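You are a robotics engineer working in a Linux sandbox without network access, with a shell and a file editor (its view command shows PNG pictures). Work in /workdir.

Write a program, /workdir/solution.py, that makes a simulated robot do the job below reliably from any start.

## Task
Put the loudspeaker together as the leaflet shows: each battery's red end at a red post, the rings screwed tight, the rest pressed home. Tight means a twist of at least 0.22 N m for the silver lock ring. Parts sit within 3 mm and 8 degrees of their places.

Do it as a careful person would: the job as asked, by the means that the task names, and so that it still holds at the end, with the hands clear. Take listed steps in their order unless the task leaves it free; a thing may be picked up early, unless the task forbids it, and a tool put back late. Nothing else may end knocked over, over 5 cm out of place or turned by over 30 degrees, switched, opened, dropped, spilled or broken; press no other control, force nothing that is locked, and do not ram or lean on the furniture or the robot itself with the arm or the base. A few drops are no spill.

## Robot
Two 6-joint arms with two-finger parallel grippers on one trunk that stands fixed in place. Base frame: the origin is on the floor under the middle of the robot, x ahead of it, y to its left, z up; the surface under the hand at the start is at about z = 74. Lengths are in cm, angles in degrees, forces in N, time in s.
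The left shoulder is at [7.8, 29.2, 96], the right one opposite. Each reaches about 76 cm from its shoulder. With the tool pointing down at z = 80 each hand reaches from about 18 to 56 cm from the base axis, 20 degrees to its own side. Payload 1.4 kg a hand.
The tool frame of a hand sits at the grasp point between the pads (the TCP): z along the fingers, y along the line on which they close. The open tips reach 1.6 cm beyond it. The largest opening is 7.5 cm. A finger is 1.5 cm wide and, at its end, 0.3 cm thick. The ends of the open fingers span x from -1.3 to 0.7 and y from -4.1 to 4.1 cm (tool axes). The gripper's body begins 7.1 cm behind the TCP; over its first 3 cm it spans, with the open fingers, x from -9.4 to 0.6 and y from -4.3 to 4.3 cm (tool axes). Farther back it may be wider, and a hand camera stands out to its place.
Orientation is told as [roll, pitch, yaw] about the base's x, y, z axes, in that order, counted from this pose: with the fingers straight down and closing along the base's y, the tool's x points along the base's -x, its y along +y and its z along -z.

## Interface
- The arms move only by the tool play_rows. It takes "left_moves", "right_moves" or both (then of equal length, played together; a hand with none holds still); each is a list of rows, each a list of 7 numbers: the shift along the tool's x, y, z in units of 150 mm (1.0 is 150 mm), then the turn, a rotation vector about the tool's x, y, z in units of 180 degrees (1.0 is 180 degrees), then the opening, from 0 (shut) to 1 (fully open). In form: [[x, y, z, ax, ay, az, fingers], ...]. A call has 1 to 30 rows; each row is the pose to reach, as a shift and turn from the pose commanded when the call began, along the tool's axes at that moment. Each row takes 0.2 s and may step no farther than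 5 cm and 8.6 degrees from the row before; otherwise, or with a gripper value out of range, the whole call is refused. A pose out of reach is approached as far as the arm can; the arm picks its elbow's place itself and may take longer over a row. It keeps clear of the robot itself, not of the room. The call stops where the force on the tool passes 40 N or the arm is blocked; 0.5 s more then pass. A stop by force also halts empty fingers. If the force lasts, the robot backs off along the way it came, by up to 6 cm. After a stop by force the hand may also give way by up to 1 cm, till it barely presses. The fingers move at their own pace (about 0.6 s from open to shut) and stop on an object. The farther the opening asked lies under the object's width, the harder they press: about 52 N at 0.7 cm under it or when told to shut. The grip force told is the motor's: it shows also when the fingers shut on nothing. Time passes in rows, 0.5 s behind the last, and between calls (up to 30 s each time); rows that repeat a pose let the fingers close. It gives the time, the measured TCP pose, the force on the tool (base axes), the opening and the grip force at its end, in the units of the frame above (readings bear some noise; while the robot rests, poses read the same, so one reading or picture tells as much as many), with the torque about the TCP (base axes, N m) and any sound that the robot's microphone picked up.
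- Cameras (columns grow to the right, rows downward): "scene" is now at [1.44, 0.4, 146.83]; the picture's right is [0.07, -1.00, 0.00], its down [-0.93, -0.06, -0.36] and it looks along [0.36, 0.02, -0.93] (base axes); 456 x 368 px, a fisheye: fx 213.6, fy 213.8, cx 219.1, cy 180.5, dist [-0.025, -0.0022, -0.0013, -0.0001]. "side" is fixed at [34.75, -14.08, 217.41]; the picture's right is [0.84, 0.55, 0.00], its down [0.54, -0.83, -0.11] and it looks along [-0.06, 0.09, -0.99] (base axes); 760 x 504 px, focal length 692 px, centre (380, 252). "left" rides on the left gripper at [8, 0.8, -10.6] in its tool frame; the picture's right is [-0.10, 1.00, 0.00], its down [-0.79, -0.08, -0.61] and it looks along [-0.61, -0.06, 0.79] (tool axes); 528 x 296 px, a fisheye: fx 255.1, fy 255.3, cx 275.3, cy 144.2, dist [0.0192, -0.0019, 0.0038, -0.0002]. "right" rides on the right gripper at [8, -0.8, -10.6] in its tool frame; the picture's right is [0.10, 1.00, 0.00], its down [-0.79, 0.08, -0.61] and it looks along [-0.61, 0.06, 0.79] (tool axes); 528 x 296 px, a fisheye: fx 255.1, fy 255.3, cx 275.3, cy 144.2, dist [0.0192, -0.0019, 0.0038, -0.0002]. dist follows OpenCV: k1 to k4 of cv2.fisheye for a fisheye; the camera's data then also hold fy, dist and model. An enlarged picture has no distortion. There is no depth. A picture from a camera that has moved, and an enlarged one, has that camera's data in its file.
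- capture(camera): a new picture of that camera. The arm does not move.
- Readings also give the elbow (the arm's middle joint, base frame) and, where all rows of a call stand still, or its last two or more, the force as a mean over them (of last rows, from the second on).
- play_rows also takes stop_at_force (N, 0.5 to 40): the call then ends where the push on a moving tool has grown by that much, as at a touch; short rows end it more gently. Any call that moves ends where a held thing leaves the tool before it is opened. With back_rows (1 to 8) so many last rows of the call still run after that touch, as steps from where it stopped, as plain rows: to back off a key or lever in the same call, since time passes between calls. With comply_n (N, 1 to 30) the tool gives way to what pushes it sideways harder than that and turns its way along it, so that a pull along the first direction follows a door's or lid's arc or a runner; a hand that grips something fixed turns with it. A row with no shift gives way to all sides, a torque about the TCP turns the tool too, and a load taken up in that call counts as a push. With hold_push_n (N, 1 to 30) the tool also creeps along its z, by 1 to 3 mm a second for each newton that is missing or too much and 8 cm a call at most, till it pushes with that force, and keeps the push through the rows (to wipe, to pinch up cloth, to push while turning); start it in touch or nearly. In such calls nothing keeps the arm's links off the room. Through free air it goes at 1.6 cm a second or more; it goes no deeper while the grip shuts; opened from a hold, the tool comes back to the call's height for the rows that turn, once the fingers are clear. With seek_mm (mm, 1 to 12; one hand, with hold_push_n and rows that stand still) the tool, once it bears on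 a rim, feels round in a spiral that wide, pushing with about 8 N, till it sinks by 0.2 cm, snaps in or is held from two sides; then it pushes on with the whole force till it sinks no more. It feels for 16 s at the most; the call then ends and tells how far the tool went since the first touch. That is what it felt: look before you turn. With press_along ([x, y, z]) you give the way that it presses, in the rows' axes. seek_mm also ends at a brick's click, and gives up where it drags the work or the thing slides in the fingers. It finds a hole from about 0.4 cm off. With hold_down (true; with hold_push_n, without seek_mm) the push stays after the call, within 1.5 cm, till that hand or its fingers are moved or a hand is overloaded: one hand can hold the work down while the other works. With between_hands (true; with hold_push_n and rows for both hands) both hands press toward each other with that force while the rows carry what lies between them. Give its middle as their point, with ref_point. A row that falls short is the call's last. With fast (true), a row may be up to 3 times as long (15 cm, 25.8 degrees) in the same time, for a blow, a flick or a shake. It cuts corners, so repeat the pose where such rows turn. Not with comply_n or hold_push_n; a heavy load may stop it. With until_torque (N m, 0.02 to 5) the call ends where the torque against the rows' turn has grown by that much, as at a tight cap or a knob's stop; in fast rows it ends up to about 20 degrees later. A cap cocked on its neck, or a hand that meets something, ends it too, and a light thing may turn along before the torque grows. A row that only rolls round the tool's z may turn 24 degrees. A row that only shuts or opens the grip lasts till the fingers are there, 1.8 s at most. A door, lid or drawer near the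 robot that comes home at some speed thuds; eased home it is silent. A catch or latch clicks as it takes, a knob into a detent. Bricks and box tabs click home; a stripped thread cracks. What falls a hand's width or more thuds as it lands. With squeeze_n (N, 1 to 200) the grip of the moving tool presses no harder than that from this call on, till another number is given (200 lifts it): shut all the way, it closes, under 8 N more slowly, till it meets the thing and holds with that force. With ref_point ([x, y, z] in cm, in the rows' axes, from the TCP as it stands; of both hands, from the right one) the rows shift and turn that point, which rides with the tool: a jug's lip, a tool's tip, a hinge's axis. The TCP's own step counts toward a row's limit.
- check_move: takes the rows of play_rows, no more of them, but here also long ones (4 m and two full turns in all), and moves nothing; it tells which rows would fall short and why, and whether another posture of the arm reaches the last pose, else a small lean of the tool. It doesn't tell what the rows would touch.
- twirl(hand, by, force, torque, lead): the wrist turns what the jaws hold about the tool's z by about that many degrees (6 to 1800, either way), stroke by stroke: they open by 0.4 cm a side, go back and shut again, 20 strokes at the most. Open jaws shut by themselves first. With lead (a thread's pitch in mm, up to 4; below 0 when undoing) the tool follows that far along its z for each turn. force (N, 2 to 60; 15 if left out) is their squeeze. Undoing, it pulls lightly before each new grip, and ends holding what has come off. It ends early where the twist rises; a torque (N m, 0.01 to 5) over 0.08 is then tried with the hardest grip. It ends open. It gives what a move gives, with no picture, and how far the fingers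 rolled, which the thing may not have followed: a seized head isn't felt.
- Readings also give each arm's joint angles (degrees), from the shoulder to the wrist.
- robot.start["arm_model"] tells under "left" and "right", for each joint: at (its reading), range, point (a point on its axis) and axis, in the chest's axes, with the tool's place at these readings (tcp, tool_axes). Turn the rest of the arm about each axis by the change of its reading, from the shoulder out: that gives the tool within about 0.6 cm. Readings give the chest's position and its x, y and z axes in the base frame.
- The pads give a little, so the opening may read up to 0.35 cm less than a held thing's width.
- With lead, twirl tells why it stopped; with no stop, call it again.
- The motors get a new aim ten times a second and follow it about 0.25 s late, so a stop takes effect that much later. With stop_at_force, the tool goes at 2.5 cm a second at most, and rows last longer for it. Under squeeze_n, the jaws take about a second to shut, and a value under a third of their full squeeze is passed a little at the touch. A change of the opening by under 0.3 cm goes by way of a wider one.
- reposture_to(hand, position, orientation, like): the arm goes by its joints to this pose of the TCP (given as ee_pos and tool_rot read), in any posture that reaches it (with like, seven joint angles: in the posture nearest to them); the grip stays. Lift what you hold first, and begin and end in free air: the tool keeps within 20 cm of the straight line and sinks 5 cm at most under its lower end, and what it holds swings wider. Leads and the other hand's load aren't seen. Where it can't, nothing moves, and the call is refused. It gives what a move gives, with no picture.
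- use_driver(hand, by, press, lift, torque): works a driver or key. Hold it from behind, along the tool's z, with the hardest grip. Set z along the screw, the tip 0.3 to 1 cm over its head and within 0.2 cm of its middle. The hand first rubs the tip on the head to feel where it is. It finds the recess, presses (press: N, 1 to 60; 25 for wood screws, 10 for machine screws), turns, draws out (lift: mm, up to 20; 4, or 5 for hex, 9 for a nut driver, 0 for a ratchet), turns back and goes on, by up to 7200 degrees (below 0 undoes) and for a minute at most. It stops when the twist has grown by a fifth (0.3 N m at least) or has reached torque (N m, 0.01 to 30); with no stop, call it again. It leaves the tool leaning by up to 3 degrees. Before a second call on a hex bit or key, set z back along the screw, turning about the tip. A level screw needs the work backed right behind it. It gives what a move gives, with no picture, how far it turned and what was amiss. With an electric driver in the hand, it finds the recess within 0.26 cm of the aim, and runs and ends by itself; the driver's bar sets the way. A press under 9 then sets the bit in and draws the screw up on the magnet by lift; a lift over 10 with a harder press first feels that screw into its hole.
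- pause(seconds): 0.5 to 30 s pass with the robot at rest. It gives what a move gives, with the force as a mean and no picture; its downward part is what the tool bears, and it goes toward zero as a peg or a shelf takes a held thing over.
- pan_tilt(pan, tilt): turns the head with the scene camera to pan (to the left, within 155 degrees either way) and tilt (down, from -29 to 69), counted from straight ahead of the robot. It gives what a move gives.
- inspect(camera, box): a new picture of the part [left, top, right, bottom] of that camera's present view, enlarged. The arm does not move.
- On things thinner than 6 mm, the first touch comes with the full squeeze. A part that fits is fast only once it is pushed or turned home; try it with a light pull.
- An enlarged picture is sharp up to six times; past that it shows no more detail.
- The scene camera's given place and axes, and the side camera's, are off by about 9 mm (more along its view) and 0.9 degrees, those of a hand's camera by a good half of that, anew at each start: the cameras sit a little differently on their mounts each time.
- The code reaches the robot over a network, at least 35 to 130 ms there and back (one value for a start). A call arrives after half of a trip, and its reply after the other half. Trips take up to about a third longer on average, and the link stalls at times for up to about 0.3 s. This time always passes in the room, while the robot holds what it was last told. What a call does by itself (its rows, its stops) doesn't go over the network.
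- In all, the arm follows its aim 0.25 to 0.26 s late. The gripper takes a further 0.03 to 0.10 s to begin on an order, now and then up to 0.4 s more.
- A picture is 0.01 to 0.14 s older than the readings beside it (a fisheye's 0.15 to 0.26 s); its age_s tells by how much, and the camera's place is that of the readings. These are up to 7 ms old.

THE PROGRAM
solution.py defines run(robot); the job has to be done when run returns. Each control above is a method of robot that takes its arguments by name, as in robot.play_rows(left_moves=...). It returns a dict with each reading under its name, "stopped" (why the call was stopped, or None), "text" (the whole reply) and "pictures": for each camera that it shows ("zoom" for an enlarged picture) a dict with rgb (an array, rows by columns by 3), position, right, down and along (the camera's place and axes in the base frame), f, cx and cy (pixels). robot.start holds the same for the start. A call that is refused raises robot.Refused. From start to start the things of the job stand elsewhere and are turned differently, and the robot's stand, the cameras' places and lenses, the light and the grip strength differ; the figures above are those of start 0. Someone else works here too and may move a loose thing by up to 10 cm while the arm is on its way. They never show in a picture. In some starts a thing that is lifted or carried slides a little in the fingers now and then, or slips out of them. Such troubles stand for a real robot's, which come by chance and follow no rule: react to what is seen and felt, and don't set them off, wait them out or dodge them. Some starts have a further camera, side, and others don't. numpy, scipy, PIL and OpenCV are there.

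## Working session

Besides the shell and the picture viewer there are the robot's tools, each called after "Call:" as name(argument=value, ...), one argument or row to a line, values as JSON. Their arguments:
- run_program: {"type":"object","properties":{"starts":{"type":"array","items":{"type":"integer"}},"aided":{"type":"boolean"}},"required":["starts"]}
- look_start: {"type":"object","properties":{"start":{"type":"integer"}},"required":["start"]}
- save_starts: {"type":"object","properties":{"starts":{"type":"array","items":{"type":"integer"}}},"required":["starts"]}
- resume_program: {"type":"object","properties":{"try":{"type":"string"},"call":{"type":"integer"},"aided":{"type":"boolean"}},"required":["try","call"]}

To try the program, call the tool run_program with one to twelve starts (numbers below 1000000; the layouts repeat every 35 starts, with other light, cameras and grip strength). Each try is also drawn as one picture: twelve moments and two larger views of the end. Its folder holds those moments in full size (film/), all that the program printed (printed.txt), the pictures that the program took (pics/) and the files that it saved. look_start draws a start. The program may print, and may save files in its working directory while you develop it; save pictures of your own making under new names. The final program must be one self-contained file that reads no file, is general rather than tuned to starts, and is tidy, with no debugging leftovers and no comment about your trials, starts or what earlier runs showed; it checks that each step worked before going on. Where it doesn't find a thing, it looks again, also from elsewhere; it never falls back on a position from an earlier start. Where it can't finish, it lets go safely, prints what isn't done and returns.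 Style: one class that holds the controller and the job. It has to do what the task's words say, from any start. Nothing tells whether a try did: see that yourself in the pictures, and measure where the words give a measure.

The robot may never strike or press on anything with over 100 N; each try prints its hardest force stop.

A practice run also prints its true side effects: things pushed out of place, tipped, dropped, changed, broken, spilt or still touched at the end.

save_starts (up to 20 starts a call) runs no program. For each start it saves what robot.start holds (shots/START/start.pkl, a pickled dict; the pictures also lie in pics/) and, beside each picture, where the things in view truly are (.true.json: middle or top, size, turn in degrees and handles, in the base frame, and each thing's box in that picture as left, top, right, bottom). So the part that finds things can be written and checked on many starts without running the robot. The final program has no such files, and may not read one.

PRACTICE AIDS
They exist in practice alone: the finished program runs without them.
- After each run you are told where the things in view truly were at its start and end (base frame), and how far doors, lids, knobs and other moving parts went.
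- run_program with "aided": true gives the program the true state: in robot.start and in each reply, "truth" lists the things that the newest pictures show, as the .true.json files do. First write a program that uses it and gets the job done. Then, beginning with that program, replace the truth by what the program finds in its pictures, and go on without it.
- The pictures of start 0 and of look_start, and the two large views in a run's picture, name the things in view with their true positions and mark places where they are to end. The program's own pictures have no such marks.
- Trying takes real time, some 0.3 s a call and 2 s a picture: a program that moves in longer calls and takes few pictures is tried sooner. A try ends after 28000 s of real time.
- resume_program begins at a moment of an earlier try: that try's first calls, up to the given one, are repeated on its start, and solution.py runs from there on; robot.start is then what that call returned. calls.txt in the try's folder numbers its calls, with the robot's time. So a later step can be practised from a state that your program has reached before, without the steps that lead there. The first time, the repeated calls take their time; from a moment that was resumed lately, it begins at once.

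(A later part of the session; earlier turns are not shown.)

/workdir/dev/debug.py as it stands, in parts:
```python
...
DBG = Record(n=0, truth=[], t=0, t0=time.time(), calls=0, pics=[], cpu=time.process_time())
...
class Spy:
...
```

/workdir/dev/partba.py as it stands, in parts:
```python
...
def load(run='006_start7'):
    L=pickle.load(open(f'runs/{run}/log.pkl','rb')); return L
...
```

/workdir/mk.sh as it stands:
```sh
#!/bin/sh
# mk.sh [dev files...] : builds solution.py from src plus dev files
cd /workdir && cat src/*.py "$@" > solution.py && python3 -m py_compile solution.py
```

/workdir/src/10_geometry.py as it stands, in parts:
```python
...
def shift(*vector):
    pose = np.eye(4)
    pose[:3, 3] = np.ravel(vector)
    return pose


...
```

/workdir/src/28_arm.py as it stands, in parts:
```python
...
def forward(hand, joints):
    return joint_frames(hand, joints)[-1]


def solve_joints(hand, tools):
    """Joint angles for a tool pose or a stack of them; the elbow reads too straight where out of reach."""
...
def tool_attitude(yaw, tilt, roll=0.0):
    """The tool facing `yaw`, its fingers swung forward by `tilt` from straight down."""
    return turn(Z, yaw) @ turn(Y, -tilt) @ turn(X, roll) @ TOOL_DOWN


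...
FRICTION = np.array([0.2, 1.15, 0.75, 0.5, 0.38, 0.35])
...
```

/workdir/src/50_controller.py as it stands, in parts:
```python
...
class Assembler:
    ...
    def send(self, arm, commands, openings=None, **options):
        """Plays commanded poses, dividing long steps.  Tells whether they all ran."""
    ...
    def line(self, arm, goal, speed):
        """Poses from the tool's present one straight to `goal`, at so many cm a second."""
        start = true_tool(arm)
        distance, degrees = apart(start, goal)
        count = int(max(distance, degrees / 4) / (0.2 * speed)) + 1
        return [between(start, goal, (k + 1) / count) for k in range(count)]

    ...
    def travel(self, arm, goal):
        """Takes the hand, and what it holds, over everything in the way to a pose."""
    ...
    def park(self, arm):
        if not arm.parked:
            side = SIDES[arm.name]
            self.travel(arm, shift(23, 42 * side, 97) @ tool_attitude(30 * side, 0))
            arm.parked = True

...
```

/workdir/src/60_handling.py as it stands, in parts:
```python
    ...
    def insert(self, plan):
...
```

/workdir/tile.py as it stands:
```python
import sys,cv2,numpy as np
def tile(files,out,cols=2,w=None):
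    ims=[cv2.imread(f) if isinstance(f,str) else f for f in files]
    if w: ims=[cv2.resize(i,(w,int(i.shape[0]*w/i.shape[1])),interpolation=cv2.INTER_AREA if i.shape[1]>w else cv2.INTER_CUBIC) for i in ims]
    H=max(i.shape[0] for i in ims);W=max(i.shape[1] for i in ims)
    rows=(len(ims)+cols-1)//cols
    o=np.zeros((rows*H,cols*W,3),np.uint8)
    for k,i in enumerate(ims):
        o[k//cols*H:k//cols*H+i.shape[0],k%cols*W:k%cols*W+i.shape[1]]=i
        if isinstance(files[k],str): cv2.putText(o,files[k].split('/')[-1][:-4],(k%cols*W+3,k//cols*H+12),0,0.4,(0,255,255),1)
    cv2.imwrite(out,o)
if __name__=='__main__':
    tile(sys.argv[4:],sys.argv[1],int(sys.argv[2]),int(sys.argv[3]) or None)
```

View /workdir/runs/010_start11/film.png

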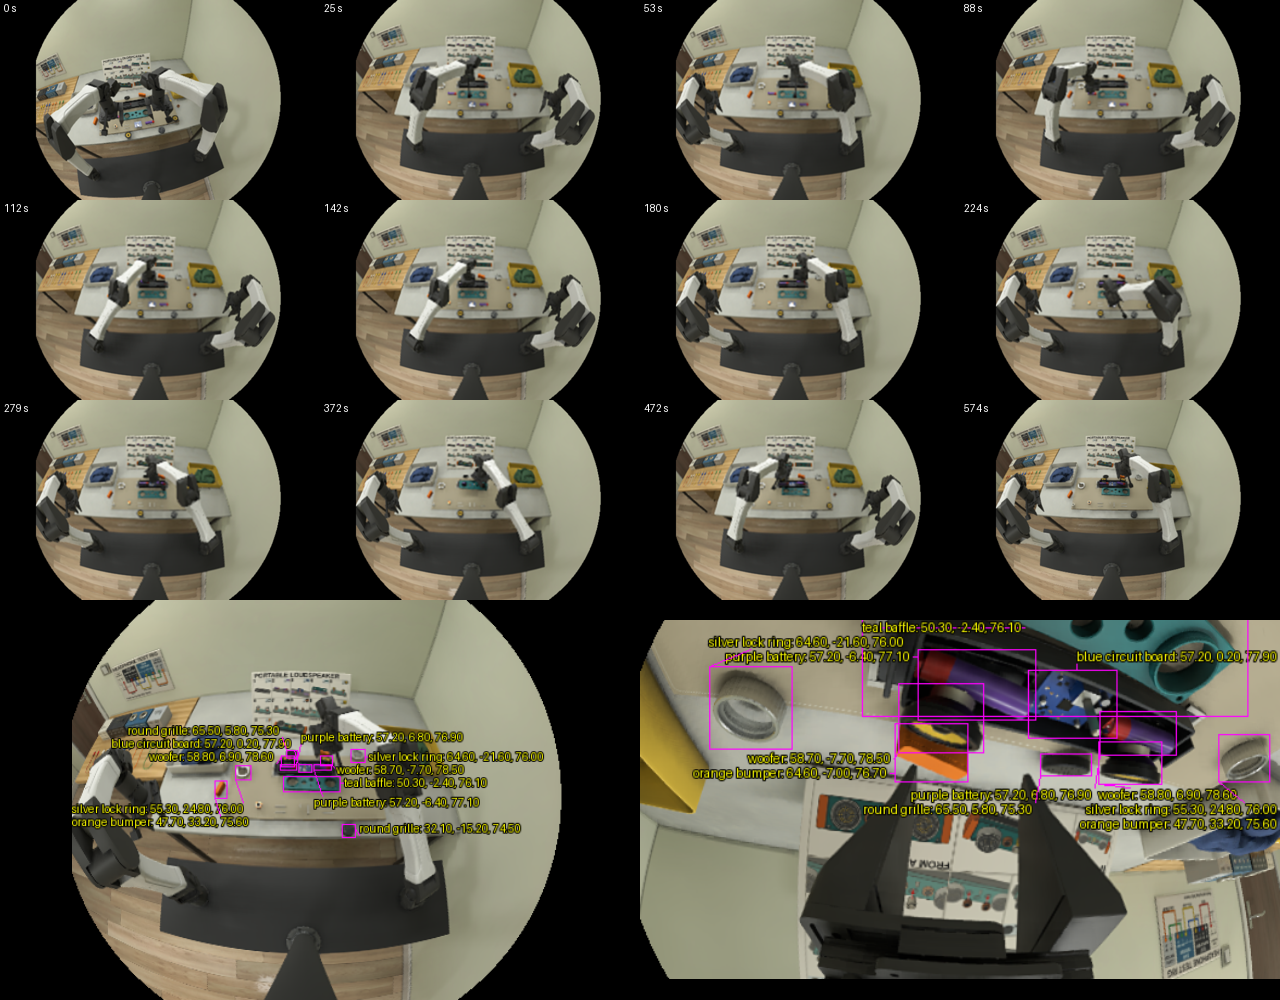

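```bash
cd /workdir && sed 's/ lead .*//' runs/010_start11/printed.txt | cut -c1-170 | grep -v "fix_on_kit" | sed -n 3,100p
```

```text
[17 42s] calibrate_mount #5 sup 0.98/27/3 right [  8.47  -0.75 -10.74]
[24 62s] [-0.03 -0.21  0.85  1.99 -1.62  0.51  0.   -0.02  0.02  0.51 -0.08 -0.16  0.14  0.21  0.14  0.23  0.24  0.23  0.93  0.65  0.07 -0.01 -0.08 -0.01 -0.   -0.    0. 
[26 70s] ===== battery [9.3, 15.8, 9.3, 15.4]
[29 79s] fix_on_thing #9 sup 0.76/31/4 battery rel change [ 0.02 -0.18 -0.03 -0.41  3.88  0.08] at [48.18 15.33 76.02] tilt 94
[34 88s] settle 4 calls err [ 0.08 -0.05  0.17 -0.04 -0.32  0.31]
[35 88s] fix_on_thing #10 sup 0.74/31/3 battery rel change [-0.11  0.1   0.06  2.28 -0.26 -0.52] at [48.19 15.31 76.  ] tilt 94
[37 91s] settle 2 calls err [ 0.09 -0.01  0.04  0.17 -0.1   0.02]
[41 97s] settle 4 calls err [-0.05 -0.05  0.22 -0.19 -0.05  0.01]
[43 100s] plan left 1.8 [0.56 4.72 1.05] lean 18 roll 10 yaw -90 lift 0.5999999999999943 w 1.68 46.9
[45 104s] fix_in_hand #11 sup 0.66/20/1 battery w 1.68 F 47.2 change [ 0.09  0.01 -0.15 -0.06  0.02  0.02]
[45 104s] observe OFF [-0.46  0.3   3.76  0.18  0.77  0.32] truth [-0.4  -0.12  3.6 ] tilt 14 yaw -90.0 Fread [-0.8, 1.5, 1.5]
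[47 107s] settle 2 calls err [ 0.01 -0.04  0.06 -0.12  0.09  0.29]
[48 107s] fix_in_hand #13 sup 0.69/19/4 battery w 1.68 F 47.0 change [ -0.23   0.05  -0.51  -0.21 -12.75  -1.1 ]
[48 107s] observe OFF [  0.04  -0.05   2.87 -12.86   0.1   -0.72] truth [ 0.1  -0.42  2.2 ] tilt 15 yaw -90.0 Fread [-1.9, 1.8, -2.9]
[52 118s] settle 4 calls err [ 0.15 -0.41  0.8  -0.97 -0.78  0.07]
[53 118s] fix_in_hand #15 sup 0.72/20/1 battery w 1.68 F 47.3 change [-0.02  0.04 -0.01  0.09 -0.47 -0.92]
[53 118s] observe OFF [ 0.37 -0.39  2.76 -1.83 -0.7   0.96] truth [ 0.4  -0.62  2.  ] tilt 17 yaw -89.0 Fread [2.1, -4.7, 5.6]
[57 125s] settle 4 calls err [ 0.09 -0.02 -0.19 -0.5   0.09 -0.46]
[58 125s] fix_in_hand #17 sup 0.63/20/4 battery w 1.68 F 47.5 change [ 0.02 -0.01 -0.05  0.19 -0.68  0.39]
[58 125s] observe OFF [-0.02  0.17  1.4  -0.79  0.65 -0.94] truth [ 0.   -0.02  0.6 ] tilt 17 yaw -91.0 Fread [-6.7, 4.8, 0.9]
[62 131s] settle 4 calls err [-0.18  0.14 -0.33 -0.24  0.49  0.51]
[63 131s] fix_in_hand #19 sup 0.66/19/1 battery w 1.68 F 47.0 change [-0.03 -0.01  0.04  0.02 -0.48  0.05]
[63 131s] observe OFF [-0.08  0.13  1.34 -0.95  0.6   0.39] truth [-0.1  -0.02  0.6 ] tilt 17 yaw -89.0 Fread [-3.8, 1.3, 1.4]
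[67 137s] settle 4 calls err [-0.05  0.01 -0.31  0.    0.15 -0.27]
[69 139s] fix_in_hand #21 sup 0.66/19/1 battery w 1.68 F 46.7 change [-0.01 -0.    0.    0.03 -0.54 -0.16]
[69 139s] observe OFF [-0.04  0.09  1.35 -0.66  0.22 -0.16] truth [ 0.   -0.12  0.6 ] tilt 17 yaw -90.0 Fread [0.3, -0.9, 0.9]
[72 144s] after {'name': 'purple battery', 'centre': [57.0, 6.8, 77.0], 'size': [6.5, 1.8, 1.8], 'yaw': -83.0, 'tilt': 20, 'foot_top_z': [75.5, 78.4]} [57.2   6.82 76.4 ]
[72 144s] ===== battery [16.5, 9.0]
[77 160s] fix_on_thing #24 sup 0.76/31/4 battery rel change [-0.24  0.17 -0.18 -2.83  3.65  0.6 ] at [39.27 -8.2  76.18] tilt 86
[81 168s] settle 3 calls err [ 0.07  0.   -0.11 -0.2   0.03 -0.06]
[82 168s] fix_on_thing #25 sup 0.72/31/3 battery rel change [-0.07 -0.1  -0.02 -0.13 -0.53  0.02] at [39.28 -8.19 76.18] tilt 87
[83 170s] settle 1 calls err [-0.05 -0.   -0.03  0.08  0.11  0.09]
[84 171s] settle 1 calls err [ 0.03  0.04  0.02 -0.02  0.09  0.17]
[86 175s] plan right 1.8 [0.19 4.55 1.18] lean 18 roll -10 yaw -270 lift 0.5999999999999943 w 1.68 47.2
[88 180s] fix_in_hand #26 sup 0.81/20/1 battery w 1.68 F 47.2 change [-0.09 -0.01  0.05  0.13 -3.28 -0.1 ]
[88 180s] observe OFF [-0.25 -0.15  3.6   3.07 -0.38  0.03] truth [-0.2  -0.08  3.6 ] tilt 12 yaw -90.0 Fread [0.5, 1.1, 1.1]
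[92 185s] settle 4 calls err [-0.16  0.05 -0.19 -0.24  0.33  0.02]
[93 185s] fix_in_hand #28 sup 0.75/20/1 battery w 1.68 F 47.2 change [-0.01  0.    0.01  0.07 -0.06  0.2 ]
[93 185s] observe OFF [-0.14  0.    2.18 -0.25  0.22 -0.48] truth [-0.2   0.02  2.2 ] tilt 10 yaw -90.0 Fread [-12.2, -6.2, 0.3]
[97 192s] settle 4 calls err [-0.    0.02 -0.02  0.04  0.08  0.08]
[98 192s] fix_in_hand #30 sup 0.77/20/1 battery w 1.68 F 47.8 change [ 0.04 -0.   -0.04 -0.23  0.25  0.07]
[98 192s] observe OFF [ 0.04 -0.    1.67 -0.19  0.28  0.14] truth [0.   0.12 1.6 ] tilt 11 yaw -90.0 Fread [6.7, 3.1, -1.1]
[100 194s] fix_in_hand #32 sup 0.77/20/1 battery w 1.68 F 47.8 change [-0.05  0.    0.06 -0.12 -0.53  0.04]
[100 194s] observe OFF [ 0.28  0.19  1.3   1.15 -0.39  0.18] truth [0.3  0.22 1.3 ] tilt 11 yaw -90.0 Fread [4.2, 2.0, 5.7]
[103 200s] after {'name': 'purple battery', 'centre': [57.3, -6.4, 77.1], 'size': [6.5, 1.8, 1.8], 'yaw': -90.0, 'tilt': 25, 'foot_top_z': [75.2, 79.0]} [57.2  -6.42 76.4
[103 200s] ===== board [2.5, 2.1]
[105 207s] fix_on_thing #35 sup 0.90/64/3 board rel change [-0.11  0.17  0.14  0.12  0.07 -0.13] at [39.43  0.37 77.84] tilt 0
[110 215s] settle 4 calls err [-0.03 -0.    0.03 -0.02  0.1  -0.02]
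[111 215s] fix_on_thing #36 sup 0.89/62/1 board rel change [-0.16  0.09 -0.09 -0.18 -0.13 -0.07] at [39.44  0.38 77.86] tilt 0
[115 221s] settle 4 calls err [-0.14 -0.    0.01 -0.03  0.41  0.03]
[119 226s] settle 4 calls err [ 0.1   0.16  0.13  0.32 -0.11 -0.1 ]
[121 232s] plan right 0.59 [0.46 0.71 0.4 ] lean 27 roll 0 yaw 30 lift 0.0 w 0.43 51.9
[123 237s] fix_in_hand #37 sup 0.89/52/1 board w 0.43 F 51.6 change [-0.03 -0.01 -0.01 -0.16 -0.6   0.85]
[123 237s] observe OFF [-0.07 -0.35  2.85  0.34 -0.38 -1.02] truth [-0.2 -0.3  2.8] tilt 1 yaw -91.0 Fread [-4.5, -2.3, 1.7]
[127 244s] settle 4 calls err [-0.14 -0.04 -0.06 -0.3   0.14  0.19]
[128 244s] fix_in_hand #39 sup 0.90/52/1 board w 0.43 F 51.6 change [ 0.02  0.   -0.03  0.2  -0.21 -0.04]
[128 244s] observe OFF [ 0.3   0.2   1.03  0.49 -2.    0.87] truth [-0.3 -0.1  1.6] tilt 1 yaw -90.0 Fread [11.9, 5.6, -0.7]
[132 252s] settle 4 calls err [-0.21 -0.15  0.02 -0.18  0.44 -0.27]
[133 252s] fix_in_hand #41 sup 0.90/52/1 board w 0.43 F 52.3 change [ 0.02 -0.   -0.02 -0.08 -0.17  0.01]
[133 252s] observe OFF [-0.14 -0.05  0.95  0.11  0.26 -0.2 ] truth [-0.8 -0.3  1.5] tilt 3 yaw -91.0 Fread [-12.2, -7.4, -0.5]
[137 258s] settle 4 calls err [-0.14 -0.04 -0.06 -0.03  0.24 -0.28]
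[138 258s] fix_in_hand #43 sup 0.91/52/1 board w 0.43 F 51.7 change [-0.    0.    0.   -0.03  0.05 -0.02]
[138 258s] observe OFF [-0.14  0.01  0.93 -0.02  0.28 -0.27] truth [-0.8 -0.3  1.5] tilt 3 yaw -91.0 Fread [-9.3, -5.4, 0.1]
[142 264s] settle 4 calls err [ 0.1   0.06  0.05  0.17 -0.31  0.09]
[143 264s] fix_in_hand #45 sup 0.86/52/1 board w 0.43 F 52.3 change [ 0.01  0.   -0.01  0.09 -0.12  0.05]
[143 264s] observe OFF [ 0.14  0.13  0.96 -0.   -0.68  0.11] truth [-0.5 -0.2  1.5] tilt 3 yaw -90.0 Fread [-8.2, -3.7, 1.6]
[147 269s] settle 4 calls err [ 0.37  0.15  0.24  0.02 -0.84  0.23]
[149 272s] fix_in_hand #47 sup 0.74/52/1 board w 0.43 F 52.5 change [-0.05 -0.01  0.03  0.01  0.67  0.01]
[149 272s] observe OFF [ 0.71  0.44 -0.01  0.52 -0.68  0.59] truth [0.  0.  0.5] tilt 2 yaw -90.0 Fread [-3.0, -1.3, 1.5]
[151 274s] fix_in_hand #49 sup 0.58/52/4 board w 0.43 F 51.9 change [ 0.03  0.01 -0.03 -0.06 -0.71 -0.3 ]
[151 274s] observe OFF [ 0.73  0.53 -0.49  1.07 -2.38  0.71] truth [-0.1  0.   0. ] tilt 0 yaw -90.0 Fread [12.2, 6.7, 0.2]
[153 279s] fix_in_hand #51 sup 0.59/52/4 board w 0.43 F 52.1 change [-0.01  0.01  0.   -0.32 -0.22 -0.46]
[153 279s] observe OFF [ 0.74  0.52 -0.47  0.63 -1.45  0.68] truth [0. 0. 0.] tilt 1 yaw -90.0 Fread [3.4, 3.0, 10.4]
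[154 283s]   !! stopped in row 6 (right hand): the arm was blocked; the commanded pose is now the measured one
[155 283s] fix_in_hand #53 sup 0.58/52/4 board w 0.43 F 51.8 change [-0.03  0.   -0.02  0.32 -0.92 -0.65]
[155 283s] observe OFF [ 0.72  0.49 -0.5   0.85 -2.75  0.94] truth [-0.1  0.   0. ] tilt 0 yaw -90.0 Fread [-5.0, -1.8, 1.1]
[159 290s] after {'name': 'blue circuit board', 'centre': [57.1, 0.2, 77.9], 'size': [5.0, 4.4, 4.0], 'yaw': -90.0, 'tilt': 0, 'foot_top_z': [75.9, 79.9]} [57.2  0.2 77.9
[159 290s] ===== baffle [5.0, 5.0]
[161 300s] fix_on_thing #56 sup 0.87/272/3 baffle rel change [ 0.02  0.04  0.24  0.14 -0.61 -0.29] at [47.75  0.24 75.92] tilt 1
[165 308s] settle 3 calls err [-0.04 -0.08  0.   -0.36  0.05  0.32]
[166 308s] fix_on_thing #57 sup 0.85/199/1 baffle rel change [-0.15  0.09  0.13 -0.18 -0.48  0.11] at [47.76  0.26 75.91] tilt 1
[170 314s] settle 4 calls err [ 0.13  0.15  0.01  0.13 -0.24 -0.05]
[174 320s] settle 4 calls err [-0.11  0.    0.01 -0.06  0.35 -0.16]
[176 324s] plan right 4.73 [0.63 0.61 2.42] lean 27 roll 0 yaw 45 lift 0.0 w 4.74 51.7
[178 328s] fix_in_hand #58 sup 0.81/166/1 baffle w 4.74 F 51.5 change [ 0.07  0.05  0.01 -0.17  0.71 -0.51]
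[178 328s] observe OFF [-0.57 -0.55  4.13 -1.3   2.84  0.71] truth [-0.6 -0.5  4.2] tilt 3 yaw -90.0 Fread [6.6, 3.1, -3.5]
[182 335s] settle 4 calls err [ 0.01 -0.43 -0.41 -0.23  0.71 -0.53]
[183 335s] fix_in_hand #60 sup 0.83/165/4 baffle w 4.74 F 51.8 change [-0.22  0.   -0.31 -0.05 -4.28  0.09]
[183 335s] observe OFF [ 0.17 -0.39  3.19  2.87 -2.14 -0.74] truth [ 0.1 -0.4  3.2] tilt 3 yaw -91.0 Fread [9.2, 3.6, -1.4]
[187 343s] settle 4 calls err [-0.28 -0.02 -0.52 -0.11  0.88  0.16]
[188 343s] fix_in_hand #62 sup 0.82/163/1 baffle w 4.74 F 51.7 change [ 0.02 -0.02 -0.09  0.16 -0.13  0.05]
[188 343s] observe OFF [-0.22  0.02  2.15 -0.02  0.88  0.05] truth [-0.3  0.   2.2] tilt 1 yaw -90.0 Fread [-1.2, -0.1, -4.8]
[192 350s] settle 4 calls err [-0.65 -0.2  -0.79 -0.42  1.78 -0.18]
[193 350s] fix_in_hand #64 sup 0.82/165/1 baffle w 4.74 F 51.8 change [-0.    0.   -0.   -0.   -0.09 -0.04]
[193 350s] observe OFF [-0.7  -0.32  1.62 -0.45  1.85 -0.31] truth [-0.9 -0.3  1.6] tilt 2 yaw -90.0 Fread [12.6, 5.3, -0.5]
[197 357s] settle 4 calls err [-0.1  -0.15 -0.27 -0.22  0.38 -0.43]
[198 357s] fix_in_hand #66 sup 0.80/165/1 baffle w 4.74 F 51.6 change [-0.02  0.01  0.07 -0.16  0.13 -0.03]
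[198 357s] observe OFF [-0.02 -0.14  2.44 -0.26  0.76 -0.23] truth [-0.1 -0.2  2.6] tilt 1 yaw -90.0 Fread [5.2, 2.2, -1.7]
```

```bash
cd /workdir && python3 tile.py v.png 4 400 runs/010_start7/f0{10,11,12,13,14,21,22,23}.jpg
```

```text
(no output)
```

View /workdir/v.png

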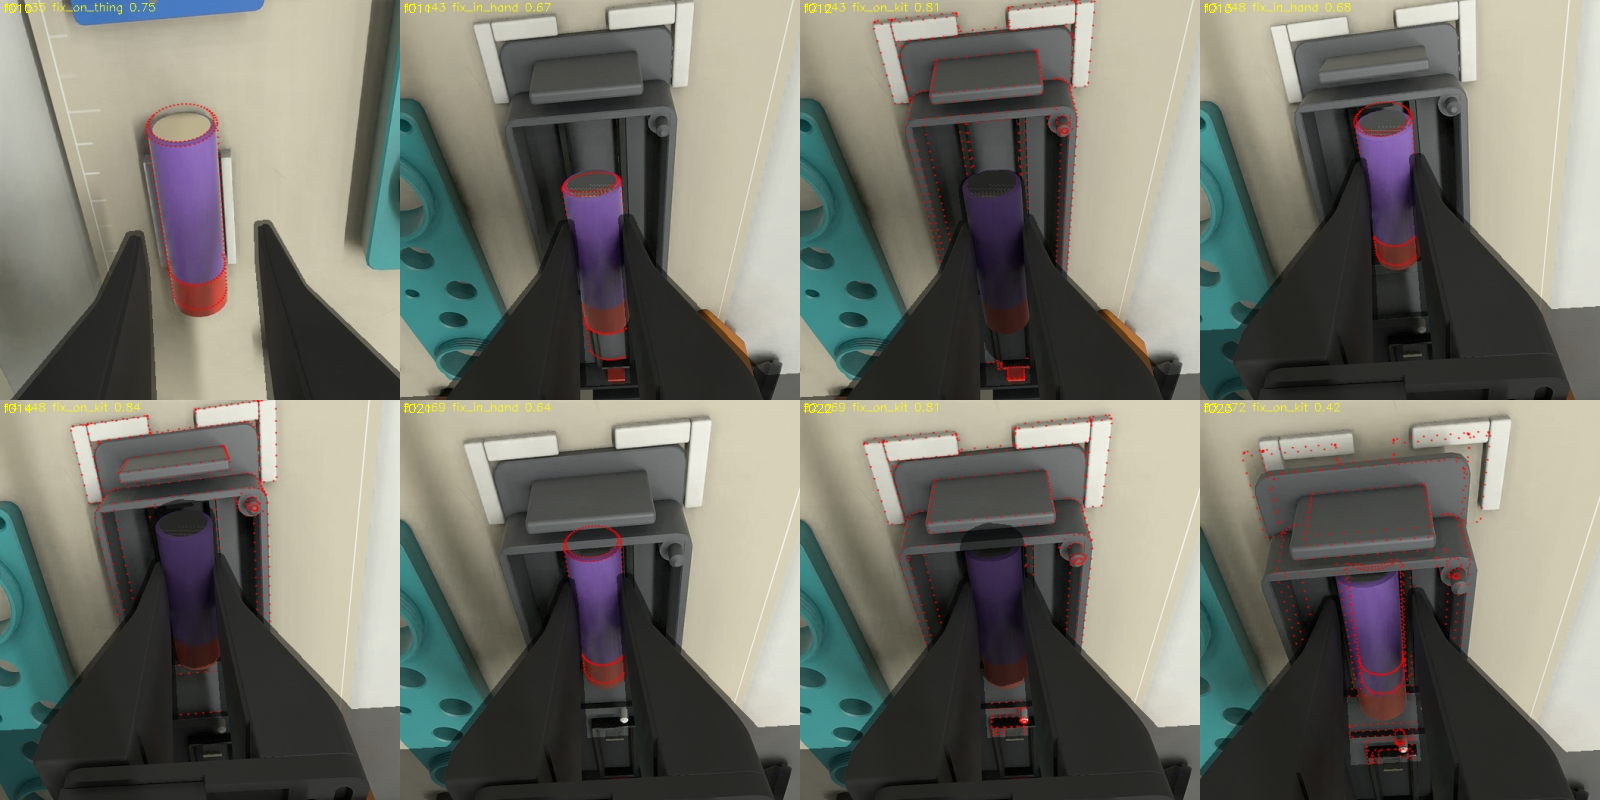

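```bash
cd /workdir && ls runs/010_start7 runs/010_start7/film | head -60; sed -n 66,76p runs/010_start7/calls.txt | cut -c1-400; sed 's/ lead .*//' runs/010_start11/printed.txt | cut -c1-170 | grep -v "fix_on_kit" | sed -n 101,122p
```

```text
runs/010_start7:
calls.txt
f001.jpg
f002.jpg
f003.jpg
f004.jpg
f005.jpg
f006.jpg
f007.jpg
f008.jpg
f009.jpg
f010.jpg
f011.jpg
f012.jpg
f013.jpg
f014.jpg
f015.jpg
f016.jpg
f017.jpg
f018.jpg
f019.jpg
f020.jpg
f021.jpg
f022.jpg
f023.jpg
f024.jpg
f025.jpg
film
film.png
pics
printed.txt
solution.py

runs/010_start7/film:
00_0s.png
01_10s.png
02_24s.png
03_39s.png
04_53s.png
05_66s.png
06_88s.png
07_103s.png
08_122s.png
09_136s.png
10_154s.png
11_172s.png
66 138.0 s play_rows
67 139.4 s play_rows
68 141.5 s play_rows
69 141.6 s inspect
70 144.5 s play_rows
71 146.3 s play_rows
72 146.5 s inspect
73 154.1 s play_rows
74 156.8 s play_rows
75 163.0 s play_rows
76 163.0 s inspect
[202 364s] settle 4 calls err [-0.67 -0.24 -0.17 -0.6   1.44 -0.14]
[204 368s] fix_in_hand #68 sup 0.85/178/4 baffle w 4.74 F 52.0 change [ -0.48   0.07  -1.48  -0.65 -17.02  -0.63]
[204 368s] observe OFF [ -0.93  -0.38   2.34  11.8  -10.09   0.47] truth [-1.  -0.4  2.5] tilt 16 yaw -89.0 Fread [5.5, 1.6, 8.8]
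[206 372s] fix_in_hand #70 sup 0.77/167/4 baffle w 4.74 F 51.9 change [ -0.06   0.07  -1.31  -0.1  -14.85  -0.74]
[206 372s] observe OFF [ -3.48  -1.06   1.49  11.6  -12.44   1.67] truth [-4.2 -1.1  1.6] tilt 17 yaw -87.0 Fread [-5.0, -1.6, 11.7]
[207 377s]   !! stopped in row 6 (right hand): the force on the tool passed its limit at 40 N (the readings are from after the stop); the commanded pose is now the measur
[208 377s] fix_in_hand #72 sup 0.78/166/4 baffle w 4.78 F 51.8 change [-0.03  0.    0.46 -1.09  8.14 -0.02]
[208 377s] observe OFF [-7.92 -2.94 -3.97 -2.73  4.5   2.01] truth [-7.2 -2.5 -2.4] tilt 0 yaw -89.0 Fread [-32.1, -17.6, 2.5]
[210 382s] fix_in_hand #74 sup 0.76/166/1 baffle w 4.74 F 51.8 change [ 0.01 -0.02  0.11  0.71  1.48  0.08]
[210 382s] observe OFF [-6.85 -2.67 -2.98 -3.27  4.78 -0.39] truth [-6.9 -2.7 -2.3] tilt 1 yaw -92.0 Fread [4.6, 2.8, 7.9]
[211 386s]   !! stopped in row 4 (right hand): the force on the tool passed its limit at 40 N (the readings are from after the stop); the commanded pose is now the measur
[214 390s] after {'name': 'teal baffle', 'centre': [50.3, -2.4, 76.1], 'size': [21.0, 6.0, 2.0], 'yaw': -92.0, 'tilt': 0, 'foot_top_z': [75.1, 77.1]} [57.2  0.2 78.5]
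[214 390s] ===== woofer [7.6, 11.6, 11.8, 11.6]
[217 405s] fix_on_thing #77 sup 0.83/65/3 woofer rel change [-0.01 -0.28 -0.11 -0.14  0.15 -0.25] at [32.44  7.93 75.37] tilt 0
[221 412s] settle 3 calls err [-0.02  0.11 -0.06  0.08 -0.19  0.15]
[222 412s] fix_on_thing #78 sup 0.79/69/3 woofer rel change [ 0.06 -0.09  0.05  0.04  0.06 -0.03] at [32.43  7.92 75.36] tilt 0
[226 418s] settle 4 calls err [ 0.69 -0.69  0.55 -0.92 -0.92 -0.21]
[230 424s] settle 4 calls err [-0.05  0.11 -0.03  0.24  0.14 -0.11]
[232 428s] plan left 4.7 [0.29 2.6  2.27] lean 24 roll 0 yaw -20 lift 0.25 w 4.62 51.7
[234 434s] fix_in_hand #79 sup 0.74/62/1 woofer w 4.62 F 52.2 change [-0.    0.   -0.02  0.09  0.1   0.73]
[234 434s] observe OFF [ 0.11  0.26  3.83 -0.62  0.17 -0.49] truth [0.2  0.2  3.77] tilt 0 yaw -30.0 Fread [0.7, -1.4, 2.9]
[238 443s] settle 4 calls err [-0.09 -0.12  0.21 -0.18  0.24 -0.25]
```

```bash
cd /workdir && python3 tile.py v.png 4 400 runs/010_start11/f0{23,34,38,40,42,50,55,59,65,69,71,73}.jpg
```

```text
(no output)
```

View /workdir/v.png

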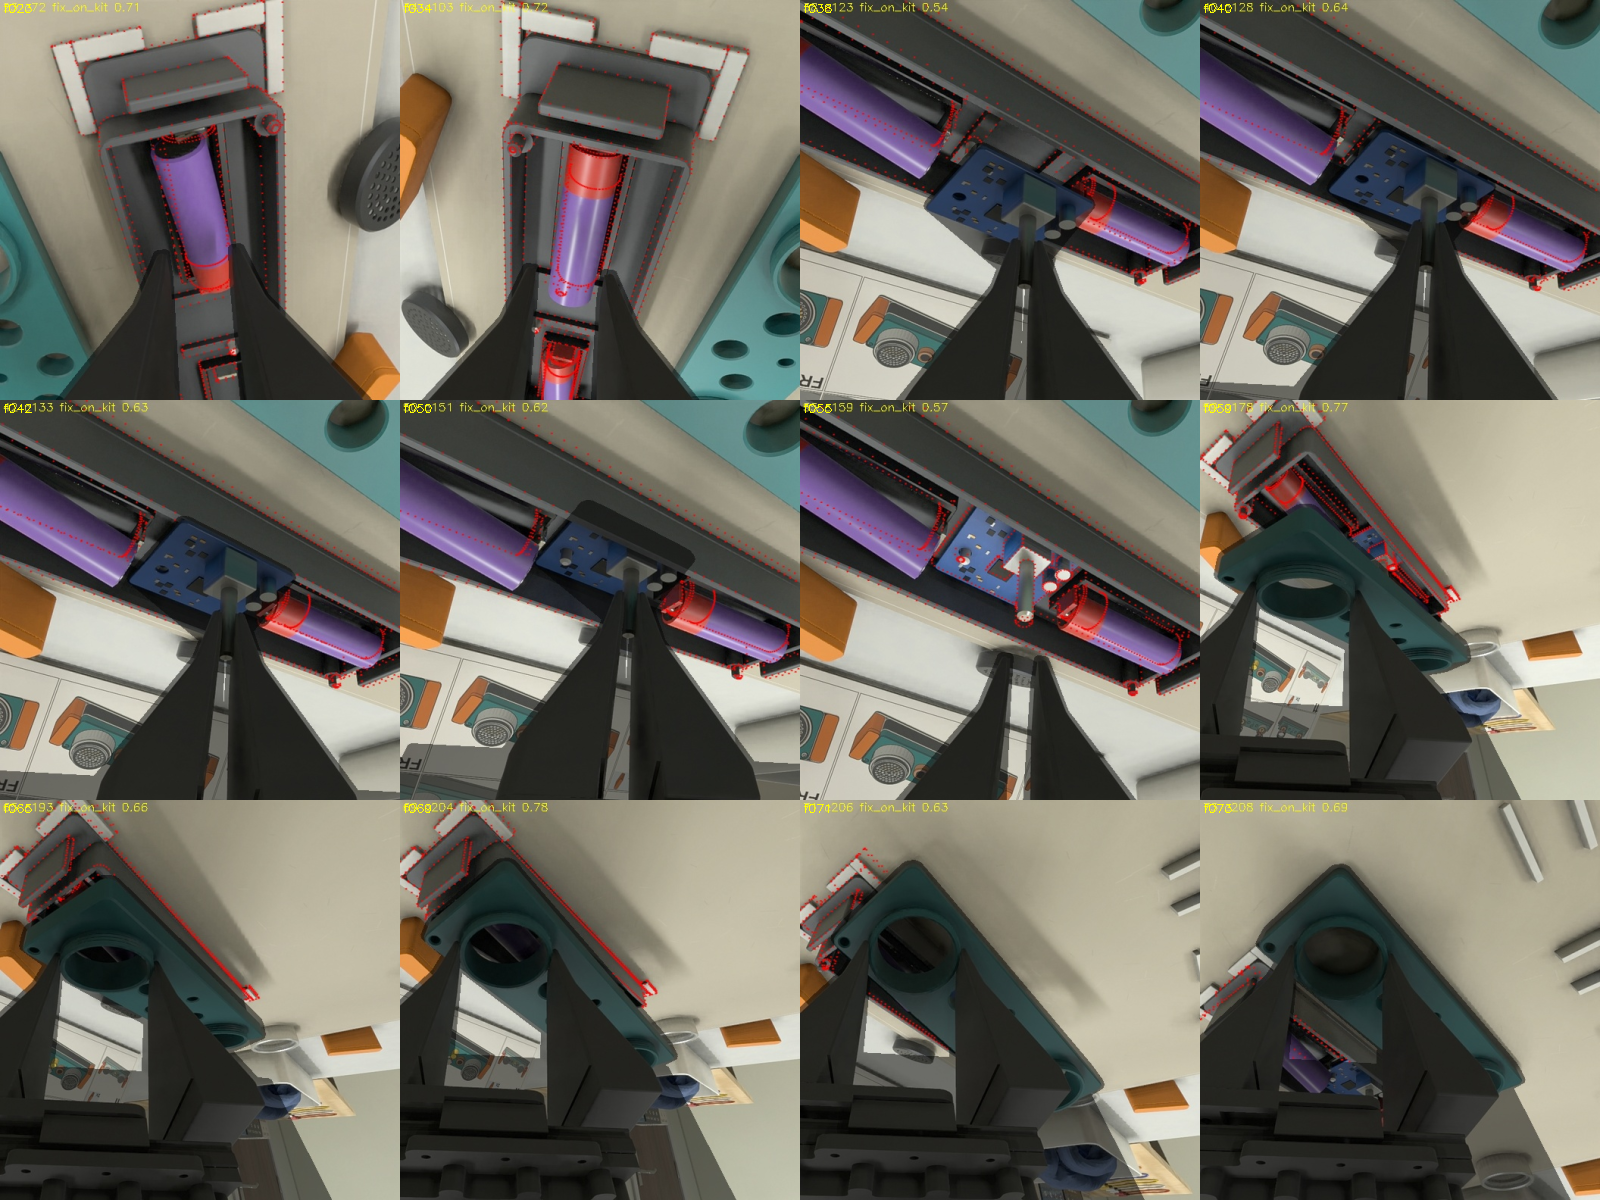

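```bash
cd /workdir && cat > dev/e5.py <<'EOF'
def run(robot):
    job = Assembler(Spy(robot)); arm = job.arms[0]; log = {}
    job.park(job.arms[1]); job.travel(arm, shift(50, 8, 90) @ tool_attitude(-30, 22))
    q0 = solve_joints(arm.name, arm.command)
    def go(tag, qs):
        job.send(arm, [forward(arm.name, q) for q in qs]); log.setdefault(tag, []).append((qs[-1].copy(), arm.joints.copy(), DBG.t))
    q = q0.copy(); sc = np.array([.3, 1, .8, .6, .5, .5])
    for d, n in ((1, 20), (-1, 36), (1, 36)):
        for k in range(n):
            q = q + d * .1 * sc; go('ramp', [q])
    # steps then rest
    for amp in (3, -6, 1, 1, -3, -.5, 4):
        q = q + amp * sc; go('step', [q])
        for k in range(3): go('step', [q])
    rng = np.random.default_rng(0)
    for name, pattern in (('d1', [1.6, -1.5, 1.4, -1.3, 1.2, -1.1, 1, -.9, .8, -.7, 0, 0]), ('d2', [1.5, -1.5] * 5 + [1.2, -1.2, 1, -1, 0]), ('d3', [1.3, 1.3, -1.2, -1.2, 1.1, 1.1, -1, -1, .9, .9, -.8, -.8, 0]), ('d4', [2.2, -2.2, 2, -2, 1.8, -1.8, 1.6, -1.6, 1.4, -1.4, 1.2, -1.2, 1, -1, 0])):
        for k in range(8):
            q = q0 + rng.normal(size=6) * 1.5; go(name + 'pre', [q]); go(name, [q + a * FRICTION for a in pattern])
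    pickle.dump(log, open('log.pkl', 'wb'))
EOF
./mk.sh dev/debug.py dev/e5.py
```

```text
(no output)
```

Call:
run_program(
  starts=[7,11],
  aided=true,
)

```text
start 7: the program ran to its end; ended at 263 s after 186 calls; force stops 0; side effects: none; picture: runs/011_start7/film.png
truly, at the start (base frame, cm): blue circuit board middle [24.4, 0.2, 77.9], turned -90.0 degrees; woofer middle [28.8, 35.1, 75.3], turned -29.0 degrees; woofer middle [53.1, -14.6, 75.7], turned 68.0 degrees; purple battery middle [24.5, 13.8, 76.0], turned 151.0 degrees; purple battery middle [24.4, -8.3, 76.0], turned -90.0 degrees; teal baffle middle [32.7, 0.2, 76.1], turned -90.0 degrees; silver lock ring middle [35.7, 26.2, 76.0], turned -90.0 degrees; round grille middle [19.9, 24.0, 75.3], turned -120.0 degrees; copper tweeter middle [27.9, 22.9, 76.0], turned 6.0 degrees; orange bumper middle [49.2, -7.2, 76.7], turned 36.0 degrees; silver lock ring middle [33.0, -28.0, 76.0], turned -123.0 degrees; round grille middle [19.8, -20.4, 75.3], turned 135.0 degrees; copper tweeter middle [28.1, -14.4, 76.0], turned 38.0 degrees; orange bumper middle [23.1, -28.3, 76.7], turned 110.0 degrees; white bass tube middle [41.9, 20.0, 76.2], turned -45.0 degrees; yellow knob middle [37.1, -14.7, 75.8], turned -162.0 degrees
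truly, at the end (base frame, cm): blue circuit board middle [24.4, 0.2, 77.9], turned -90.0 degrees; woofer middle [28.8, 35.1, 75.3], turned -29.0 degrees; woofer middle [53.1, -14.6, 75.7], turned 68.0 degrees; purple battery middle [24.5, 13.8, 76.0], turned 151.0 degrees; purple battery middle [24.4, -8.3, 76.0], turned -90.0 degrees; teal baffle middle [32.7, 0.2, 76.1], turned -90.0 degrees; silver lock ring middle [35.7, 26.2, 76.0], turned -90.0 degrees; round grille middle [19.9, 24.0, 75.3], turned -120.0 degrees; copper tweeter middle [27.9, 22.9, 76.0], turned 6.0 degrees; orange bumper middle [49.2, -7.2, 76.7], turned 36.0 degrees; silver lock ring middle [33.0, -28.0, 76.0], turned -123.0 degrees; round grille middle [19.8, -20.4, 75.3], turned 135.0 degrees; copper tweeter middle [28.1, -14.4, 76.0], turned 38.0 degrees; orange bumper middle [23.1, -28.3, 76.7], turned 110.0 degrees; white bass tube middle [41.9, 20.0, 76.2], turned -45.0 degrees; yellow knob middle [37.1, -14.7, 75.8], turned -162.0 degrees

start 11: the program ran to its end; ended at 274 s after 186 calls; force stops 0; side effects: none; picture: runs/011_start11/film.png
truly, at the start (base frame, cm): blue circuit board middle [39.4, 0.2, 77.9], turned -90.0 degrees; woofer middle [32.5, 8.1, 75.3], turned -19.0 degrees; woofer middle [37.8, -26.5, 76.4], turned -109.0 degrees; purple battery middle [48.3, 15.3, 76.0], turned -95.0 degrees; purple battery middle [39.4, -8.3, 76.0], turned -90.0 degrees; teal baffle middle [47.7, 0.2, 76.1], turned -90.0 degrees; silver lock ring middle [55.3, 24.8, 76.0], turned 139.0 degrees; round grille middle [65.4, 5.8, 75.4], turned 147.0 degrees; copper tweeter middle [40.4, 16.5, 76.0], turned -162.0 degrees; orange bumper middle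 [47.7, 33.2, 75.6], turned 71.0 degrees; silver lock ring middle [64.6, -21.6, 76.0], turned -82.0 degrees; round grille middle [32.1, -15.2, 74.5], turned -2.0 degrees; copper tweeter middle [48.6, -33.3, 74.9], turned 24.0 degrees; orange bumper middle [64.6, -7.0, 76.7], turned 156.0 degrees; white bass tube middle [38.2, 28.3, 76.2], turned 93.0 degrees; yellow knob middle [54.3, -28.2, 75.8], turned 140.0 degrees
truly, at the end (base frame, cm): blue circuit board middle [39.4, 0.2, 77.9], turned -90.0 degrees; woofer middle [32.5, 8.1, 75.3], turned -19.0 degrees; woofer middle [37.8, -26.5, 76.4], turned -109.0 degrees; purple battery middle [48.3, 15.3, 76.0], turned -95.0 degrees; purple battery middle [39.4, -8.3, 76.0], turned -90.0 degrees; teal baffle middle [47.7, 0.2, 76.1], turned -90.0 degrees; silver lock ring middle [55.3, 24.8, 76.0], turned 139.0 degrees; round grille middle [65.4, 5.8, 75.4], turned 147.0 degrees; copper tweeter middle [40.4, 16.5, 76.0], turned -162.0 degrees; orange bumper middle [47.7, 33.2, 75.6], turned 71.0 degrees; silver lock ring middle [64.6, -21.6, 76.0], turned -82.0 degrees; round grille middle [32.1, -15.2, 74.5], turned -2.0 degrees; copper tweeter middle [48.6, -33.3, 74.9], turned 24.0 degrees; orange bumper middle [64.6, -7.0, 76.7], turned 156.0 degrees; white bass tube middle [38.2, 28.3, 76.2], turned 93.0 degrees; yellow knob middle [54.3, -28.2, 75.8], turned 140.0 degrees
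```

```bash
cd /workdir && python3 -c "import matplotlib" ; cat > dev/plot.py <<'EOF'
import numpy as np, cv2
def plot(series, w=520, h=300, title=''):
    im=np.full((h,w,3),255,np.uint8); P=np.vstack([np.c_[x,y] for x,y in series]); lo,hi=P.min(0),P.max(0)+1e-9
    f=lambda p:((p-lo)/(hi-lo)*[w-50,-(h-30)]+[45,h-12]).astype(int)
    for v in np.linspace(lo[1],hi[1],6): y=f(np.array([lo[0],v]))[1]; cv2.line(im,(45,y),(w,y),(225,225,225)); cv2.putText(im,'%.2f'%v,(0,y+4),0,.4,(0,0,0))
    for k,(x,y) in enumerate(series):
        p=f(np.c_[x,y]); c=[(200,0,0),(0,0,220),(0,150,0),(150,0,150),(0,150,200),(100,100,100)][k%6]; cv2.polylines(im,[p],False,c,1,cv2.LINE_AA)
        for u in p: cv2.circle(im,tuple(map(int,u)),2,c,-1)
    cv2.putText(im,title+' x %.2f..%.2f'%(lo[0],hi[0]),(50,12),0,.45,(0,0,0)); return im
def grid(ims,cols,out='/workdir/v.png'):
    ims=list(ims)+[ims[0]*0]*(-len(ims)%cols); cv2.imwrite(out,np.vstack([np.hstack(ims[i:i+cols]) for i in range(0,len(ims),cols)]))
EOF
cat > /tmp/a.py <<'EOF'
import pickle,sys; sys.path.insert(0,'dev'); from plot import *
np.set_printoptions(precision=2,suppress=True,linewidth=170)
L=[pickle.load(open(f'runs/011_start{s}/log.pkl','rb')) for s in (7,11)]
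A=lambda l,t,k:np.array([e[k] for e in l[t]])
grid([plot([(A(l,'ramp',0)[:,j]-A(l,'ramp',0)[0,j],A(l,'ramp',1)[:,j]-A(l,'ramp',0)[0,j]) for l in L],title=f'J{j+1}') for j in range(6)],3)
for l in L:
    print((A(l,'step',1)-A(l,'step',0))[:, :].reshape(7,4,6)[:,[0,1,3]].transpose(0,2,1).reshape(7,-1))
    for d in ('d1','d2','d3','d4'):
        e=A(l,d,1)-A(l,d,0); print(d,e.mean(0),e.std(0),'pre',(A(l,d+'pre',1)-A(l,d+'pre',0)).std(0))
EOF
python3 /tmp/a.py
```

```text
[[-0.42 -0.45 -0.4  -0.92 -0.9  -0.89 -0.31 -0.31 -0.22 -0.66 -0.59 -0.68 -0.71 -0.42 -0.43 -0.55 -0.13 -0.18]
 [ 0.13  0.13  0.13  1.81  1.63  1.63 -0.17  0.04 -0.04  0.73  0.51  0.59  0.93  0.78  0.74  0.85  0.76  0.68]
 [-0.09 -0.1  -0.1   0.82  0.83  0.8  -0.35 -0.26 -0.22 -0.    0.   -0.01  0.34  0.34  0.34  0.27  0.27  0.27]
 [-0.21 -0.24 -0.24 -0.09 -0.08 -0.08 -0.18 -0.09 -0.06 -0.65 -0.65 -0.69 -0.19 -0.18 -0.18 -0.24 -0.22 -0.22]
 [ 0.33  0.27  0.26  1.55  1.42  1.38  0.97  1.05  1.08  0.6   0.45  0.36  0.68  0.65  0.65  0.85  0.82  0.83]
 [ 0.21  0.18  0.16  2.01  1.91  1.93  0.2   0.37  0.27  0.81  0.65  0.73  0.8   0.76  0.77  0.85  0.79  0.81]
 [-0.45 -0.46 -0.45 -1.65 -1.62 -1.61  1.03  1.    1.   -1.31 -1.1  -1.11 -0.43 -0.42 -0.42 -0.5  -0.5  -0.51]]
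d1 [-0.11 -0.1   0.48 -0.21  0.18 -0.04] [0.11 0.57 0.23 0.21 0.24 0.2 ] pre [0.14 1.14 0.87 0.87 0.65 0.46]
d2 [ 0.02  0.1   0.38 -0.14  0.08  0.01] [0.09 0.33 0.78 0.42 0.12 0.22] pre [0.21 1.6  1.19 0.96 0.7  0.86]
d3 [-0.13  0.13  0.22 -0.17  0.13  0.1 ] [0.1  0.44 0.72 0.3  0.19 0.21] pre [0.22 1.21 1.18 0.76 0.69 0.72]
d4 [-0.04  0.02  0.07 -0.02  0.11  0.03] [0.05 0.32 0.46 0.22 0.11 0.14] pre [0.2  1.05 0.66 0.68 0.68 0.96]
[[-0.55 -0.57 -0.55 -1.26 -1.3  -1.21  0.03  0.18  0.05 -0.87 -0.67 -0.54 -0.54 -0.4  -0.38 -0.61 -0.5  -0.42]
 [-0.   -0.02 -0.04  1.6   1.41  1.45  0.15  0.37  0.24  0.92  0.6   0.69  0.94  0.71  0.72  1.06  0.81  0.83]
 [-0.15 -0.15 -0.15  0.52  0.48  0.49 -0.55 -0.49 -0.47  0.1   0.07  0.05  0.33  0.33  0.33  0.34  0.33  0.33]
 [-0.34 -0.33 -0.3  -0.42 -0.37 -0.39 -0.3  -0.34 -0.29 -0.52 -0.42 -0.45 -0.07 -0.07 -0.07 -0.12 -0.13 -0.15]
 [ 0.3   0.27  0.27  2.12  1.84  1.88  0.64  0.72  0.59  1.05  0.75  0.84  0.8   0.8   0.76  0.76  0.62  0.53]
 [ 0.36  0.3   0.29  1.78  1.82  1.76  1.16  0.87  0.92  0.59  0.54  0.46  0.73  0.69  0.68  0.6   0.57  0.59]
 [-0.49 -0.51 -0.5  -1.27 -1.27 -1.2  -1.29 -0.91 -0.98 -0.55 -0.45 -0.35 -0.63 -0.52 -0.52 -0.53 -0.34 -0.35]]
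d1 [-0.14  0.4   0.14  0.06  0.29 -0.09] [0.13 0.48 0.42 0.2  0.31 0.23] pre [0.16 0.94 0.75 0.82 0.57 0.46]
d2 [-0.08 -0.02  0.44 -0.02  0.15 -0.  ] [0.14 0.31 0.27 0.14 0.24 0.2 ] pre [0.25 1.42 0.96 0.93 0.65 0.74]
d3 [-0.14  0.16  0.27  0.    0.16  0.05] [0.1  0.3  0.45 0.12 0.28 0.27] pre [0.14 1.38 0.71 0.92 0.66 0.55]
d4 [-0.06 -0.02  0.17 -0.01  0.12 -0.03] [0.06 0.2  0.42 0.14 0.22 0.09] pre [0.26 1.19 0.64 0.78 0.84 0.92]Traceback (most recent call last):
  File "<string>", line 1, in <module>
    import matplotlib
ModuleNotFoundError: No module named 'matplotlib'
```

View /workdir/v.png

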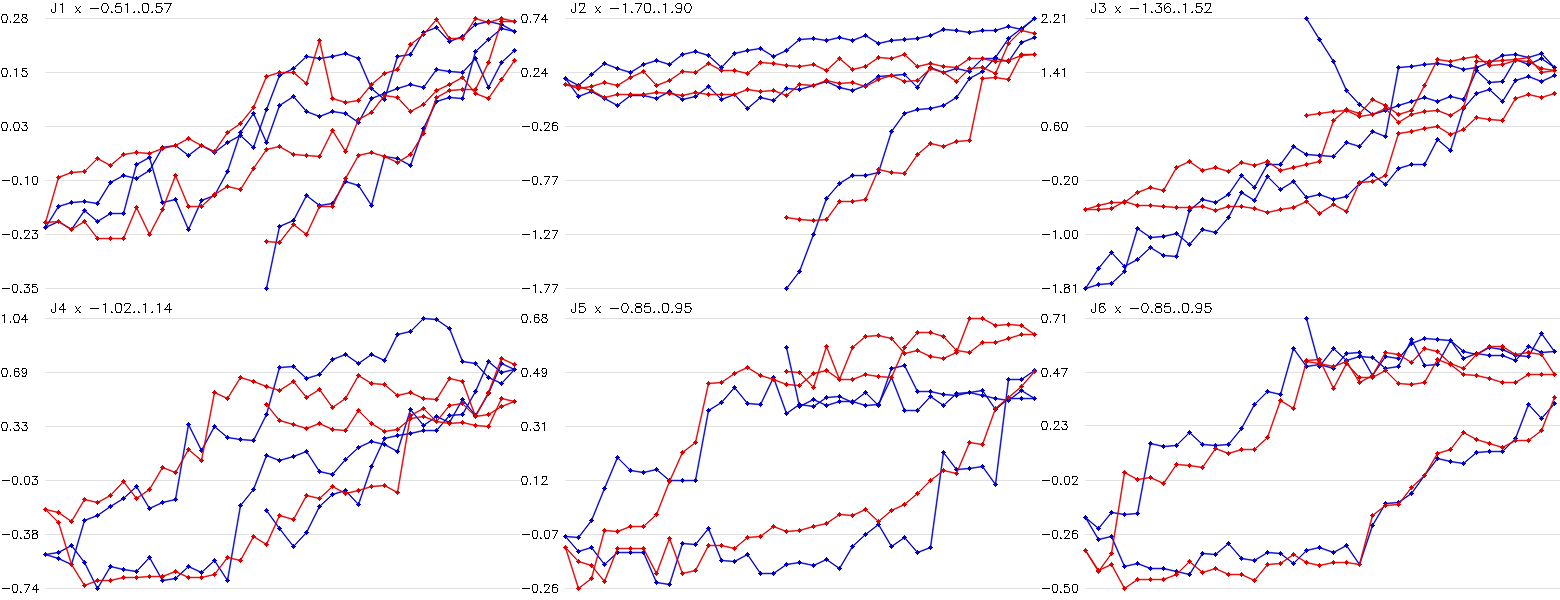

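```bash
cd /workdir && ls runs/010_start7/pics | tail -8; python3 tile.py v.png 3 520 runs/010_start7/film/{09,10,11}*.png $(ls runs/010_start7/pics/*.png | tail -4 | head -3)
```

```text
087_zoom.json
087_zoom.png
091_zoom.json
091_zoom.png
097_zoom.json
097_zoom.png
101_zoom.json
101_zoom.png
```

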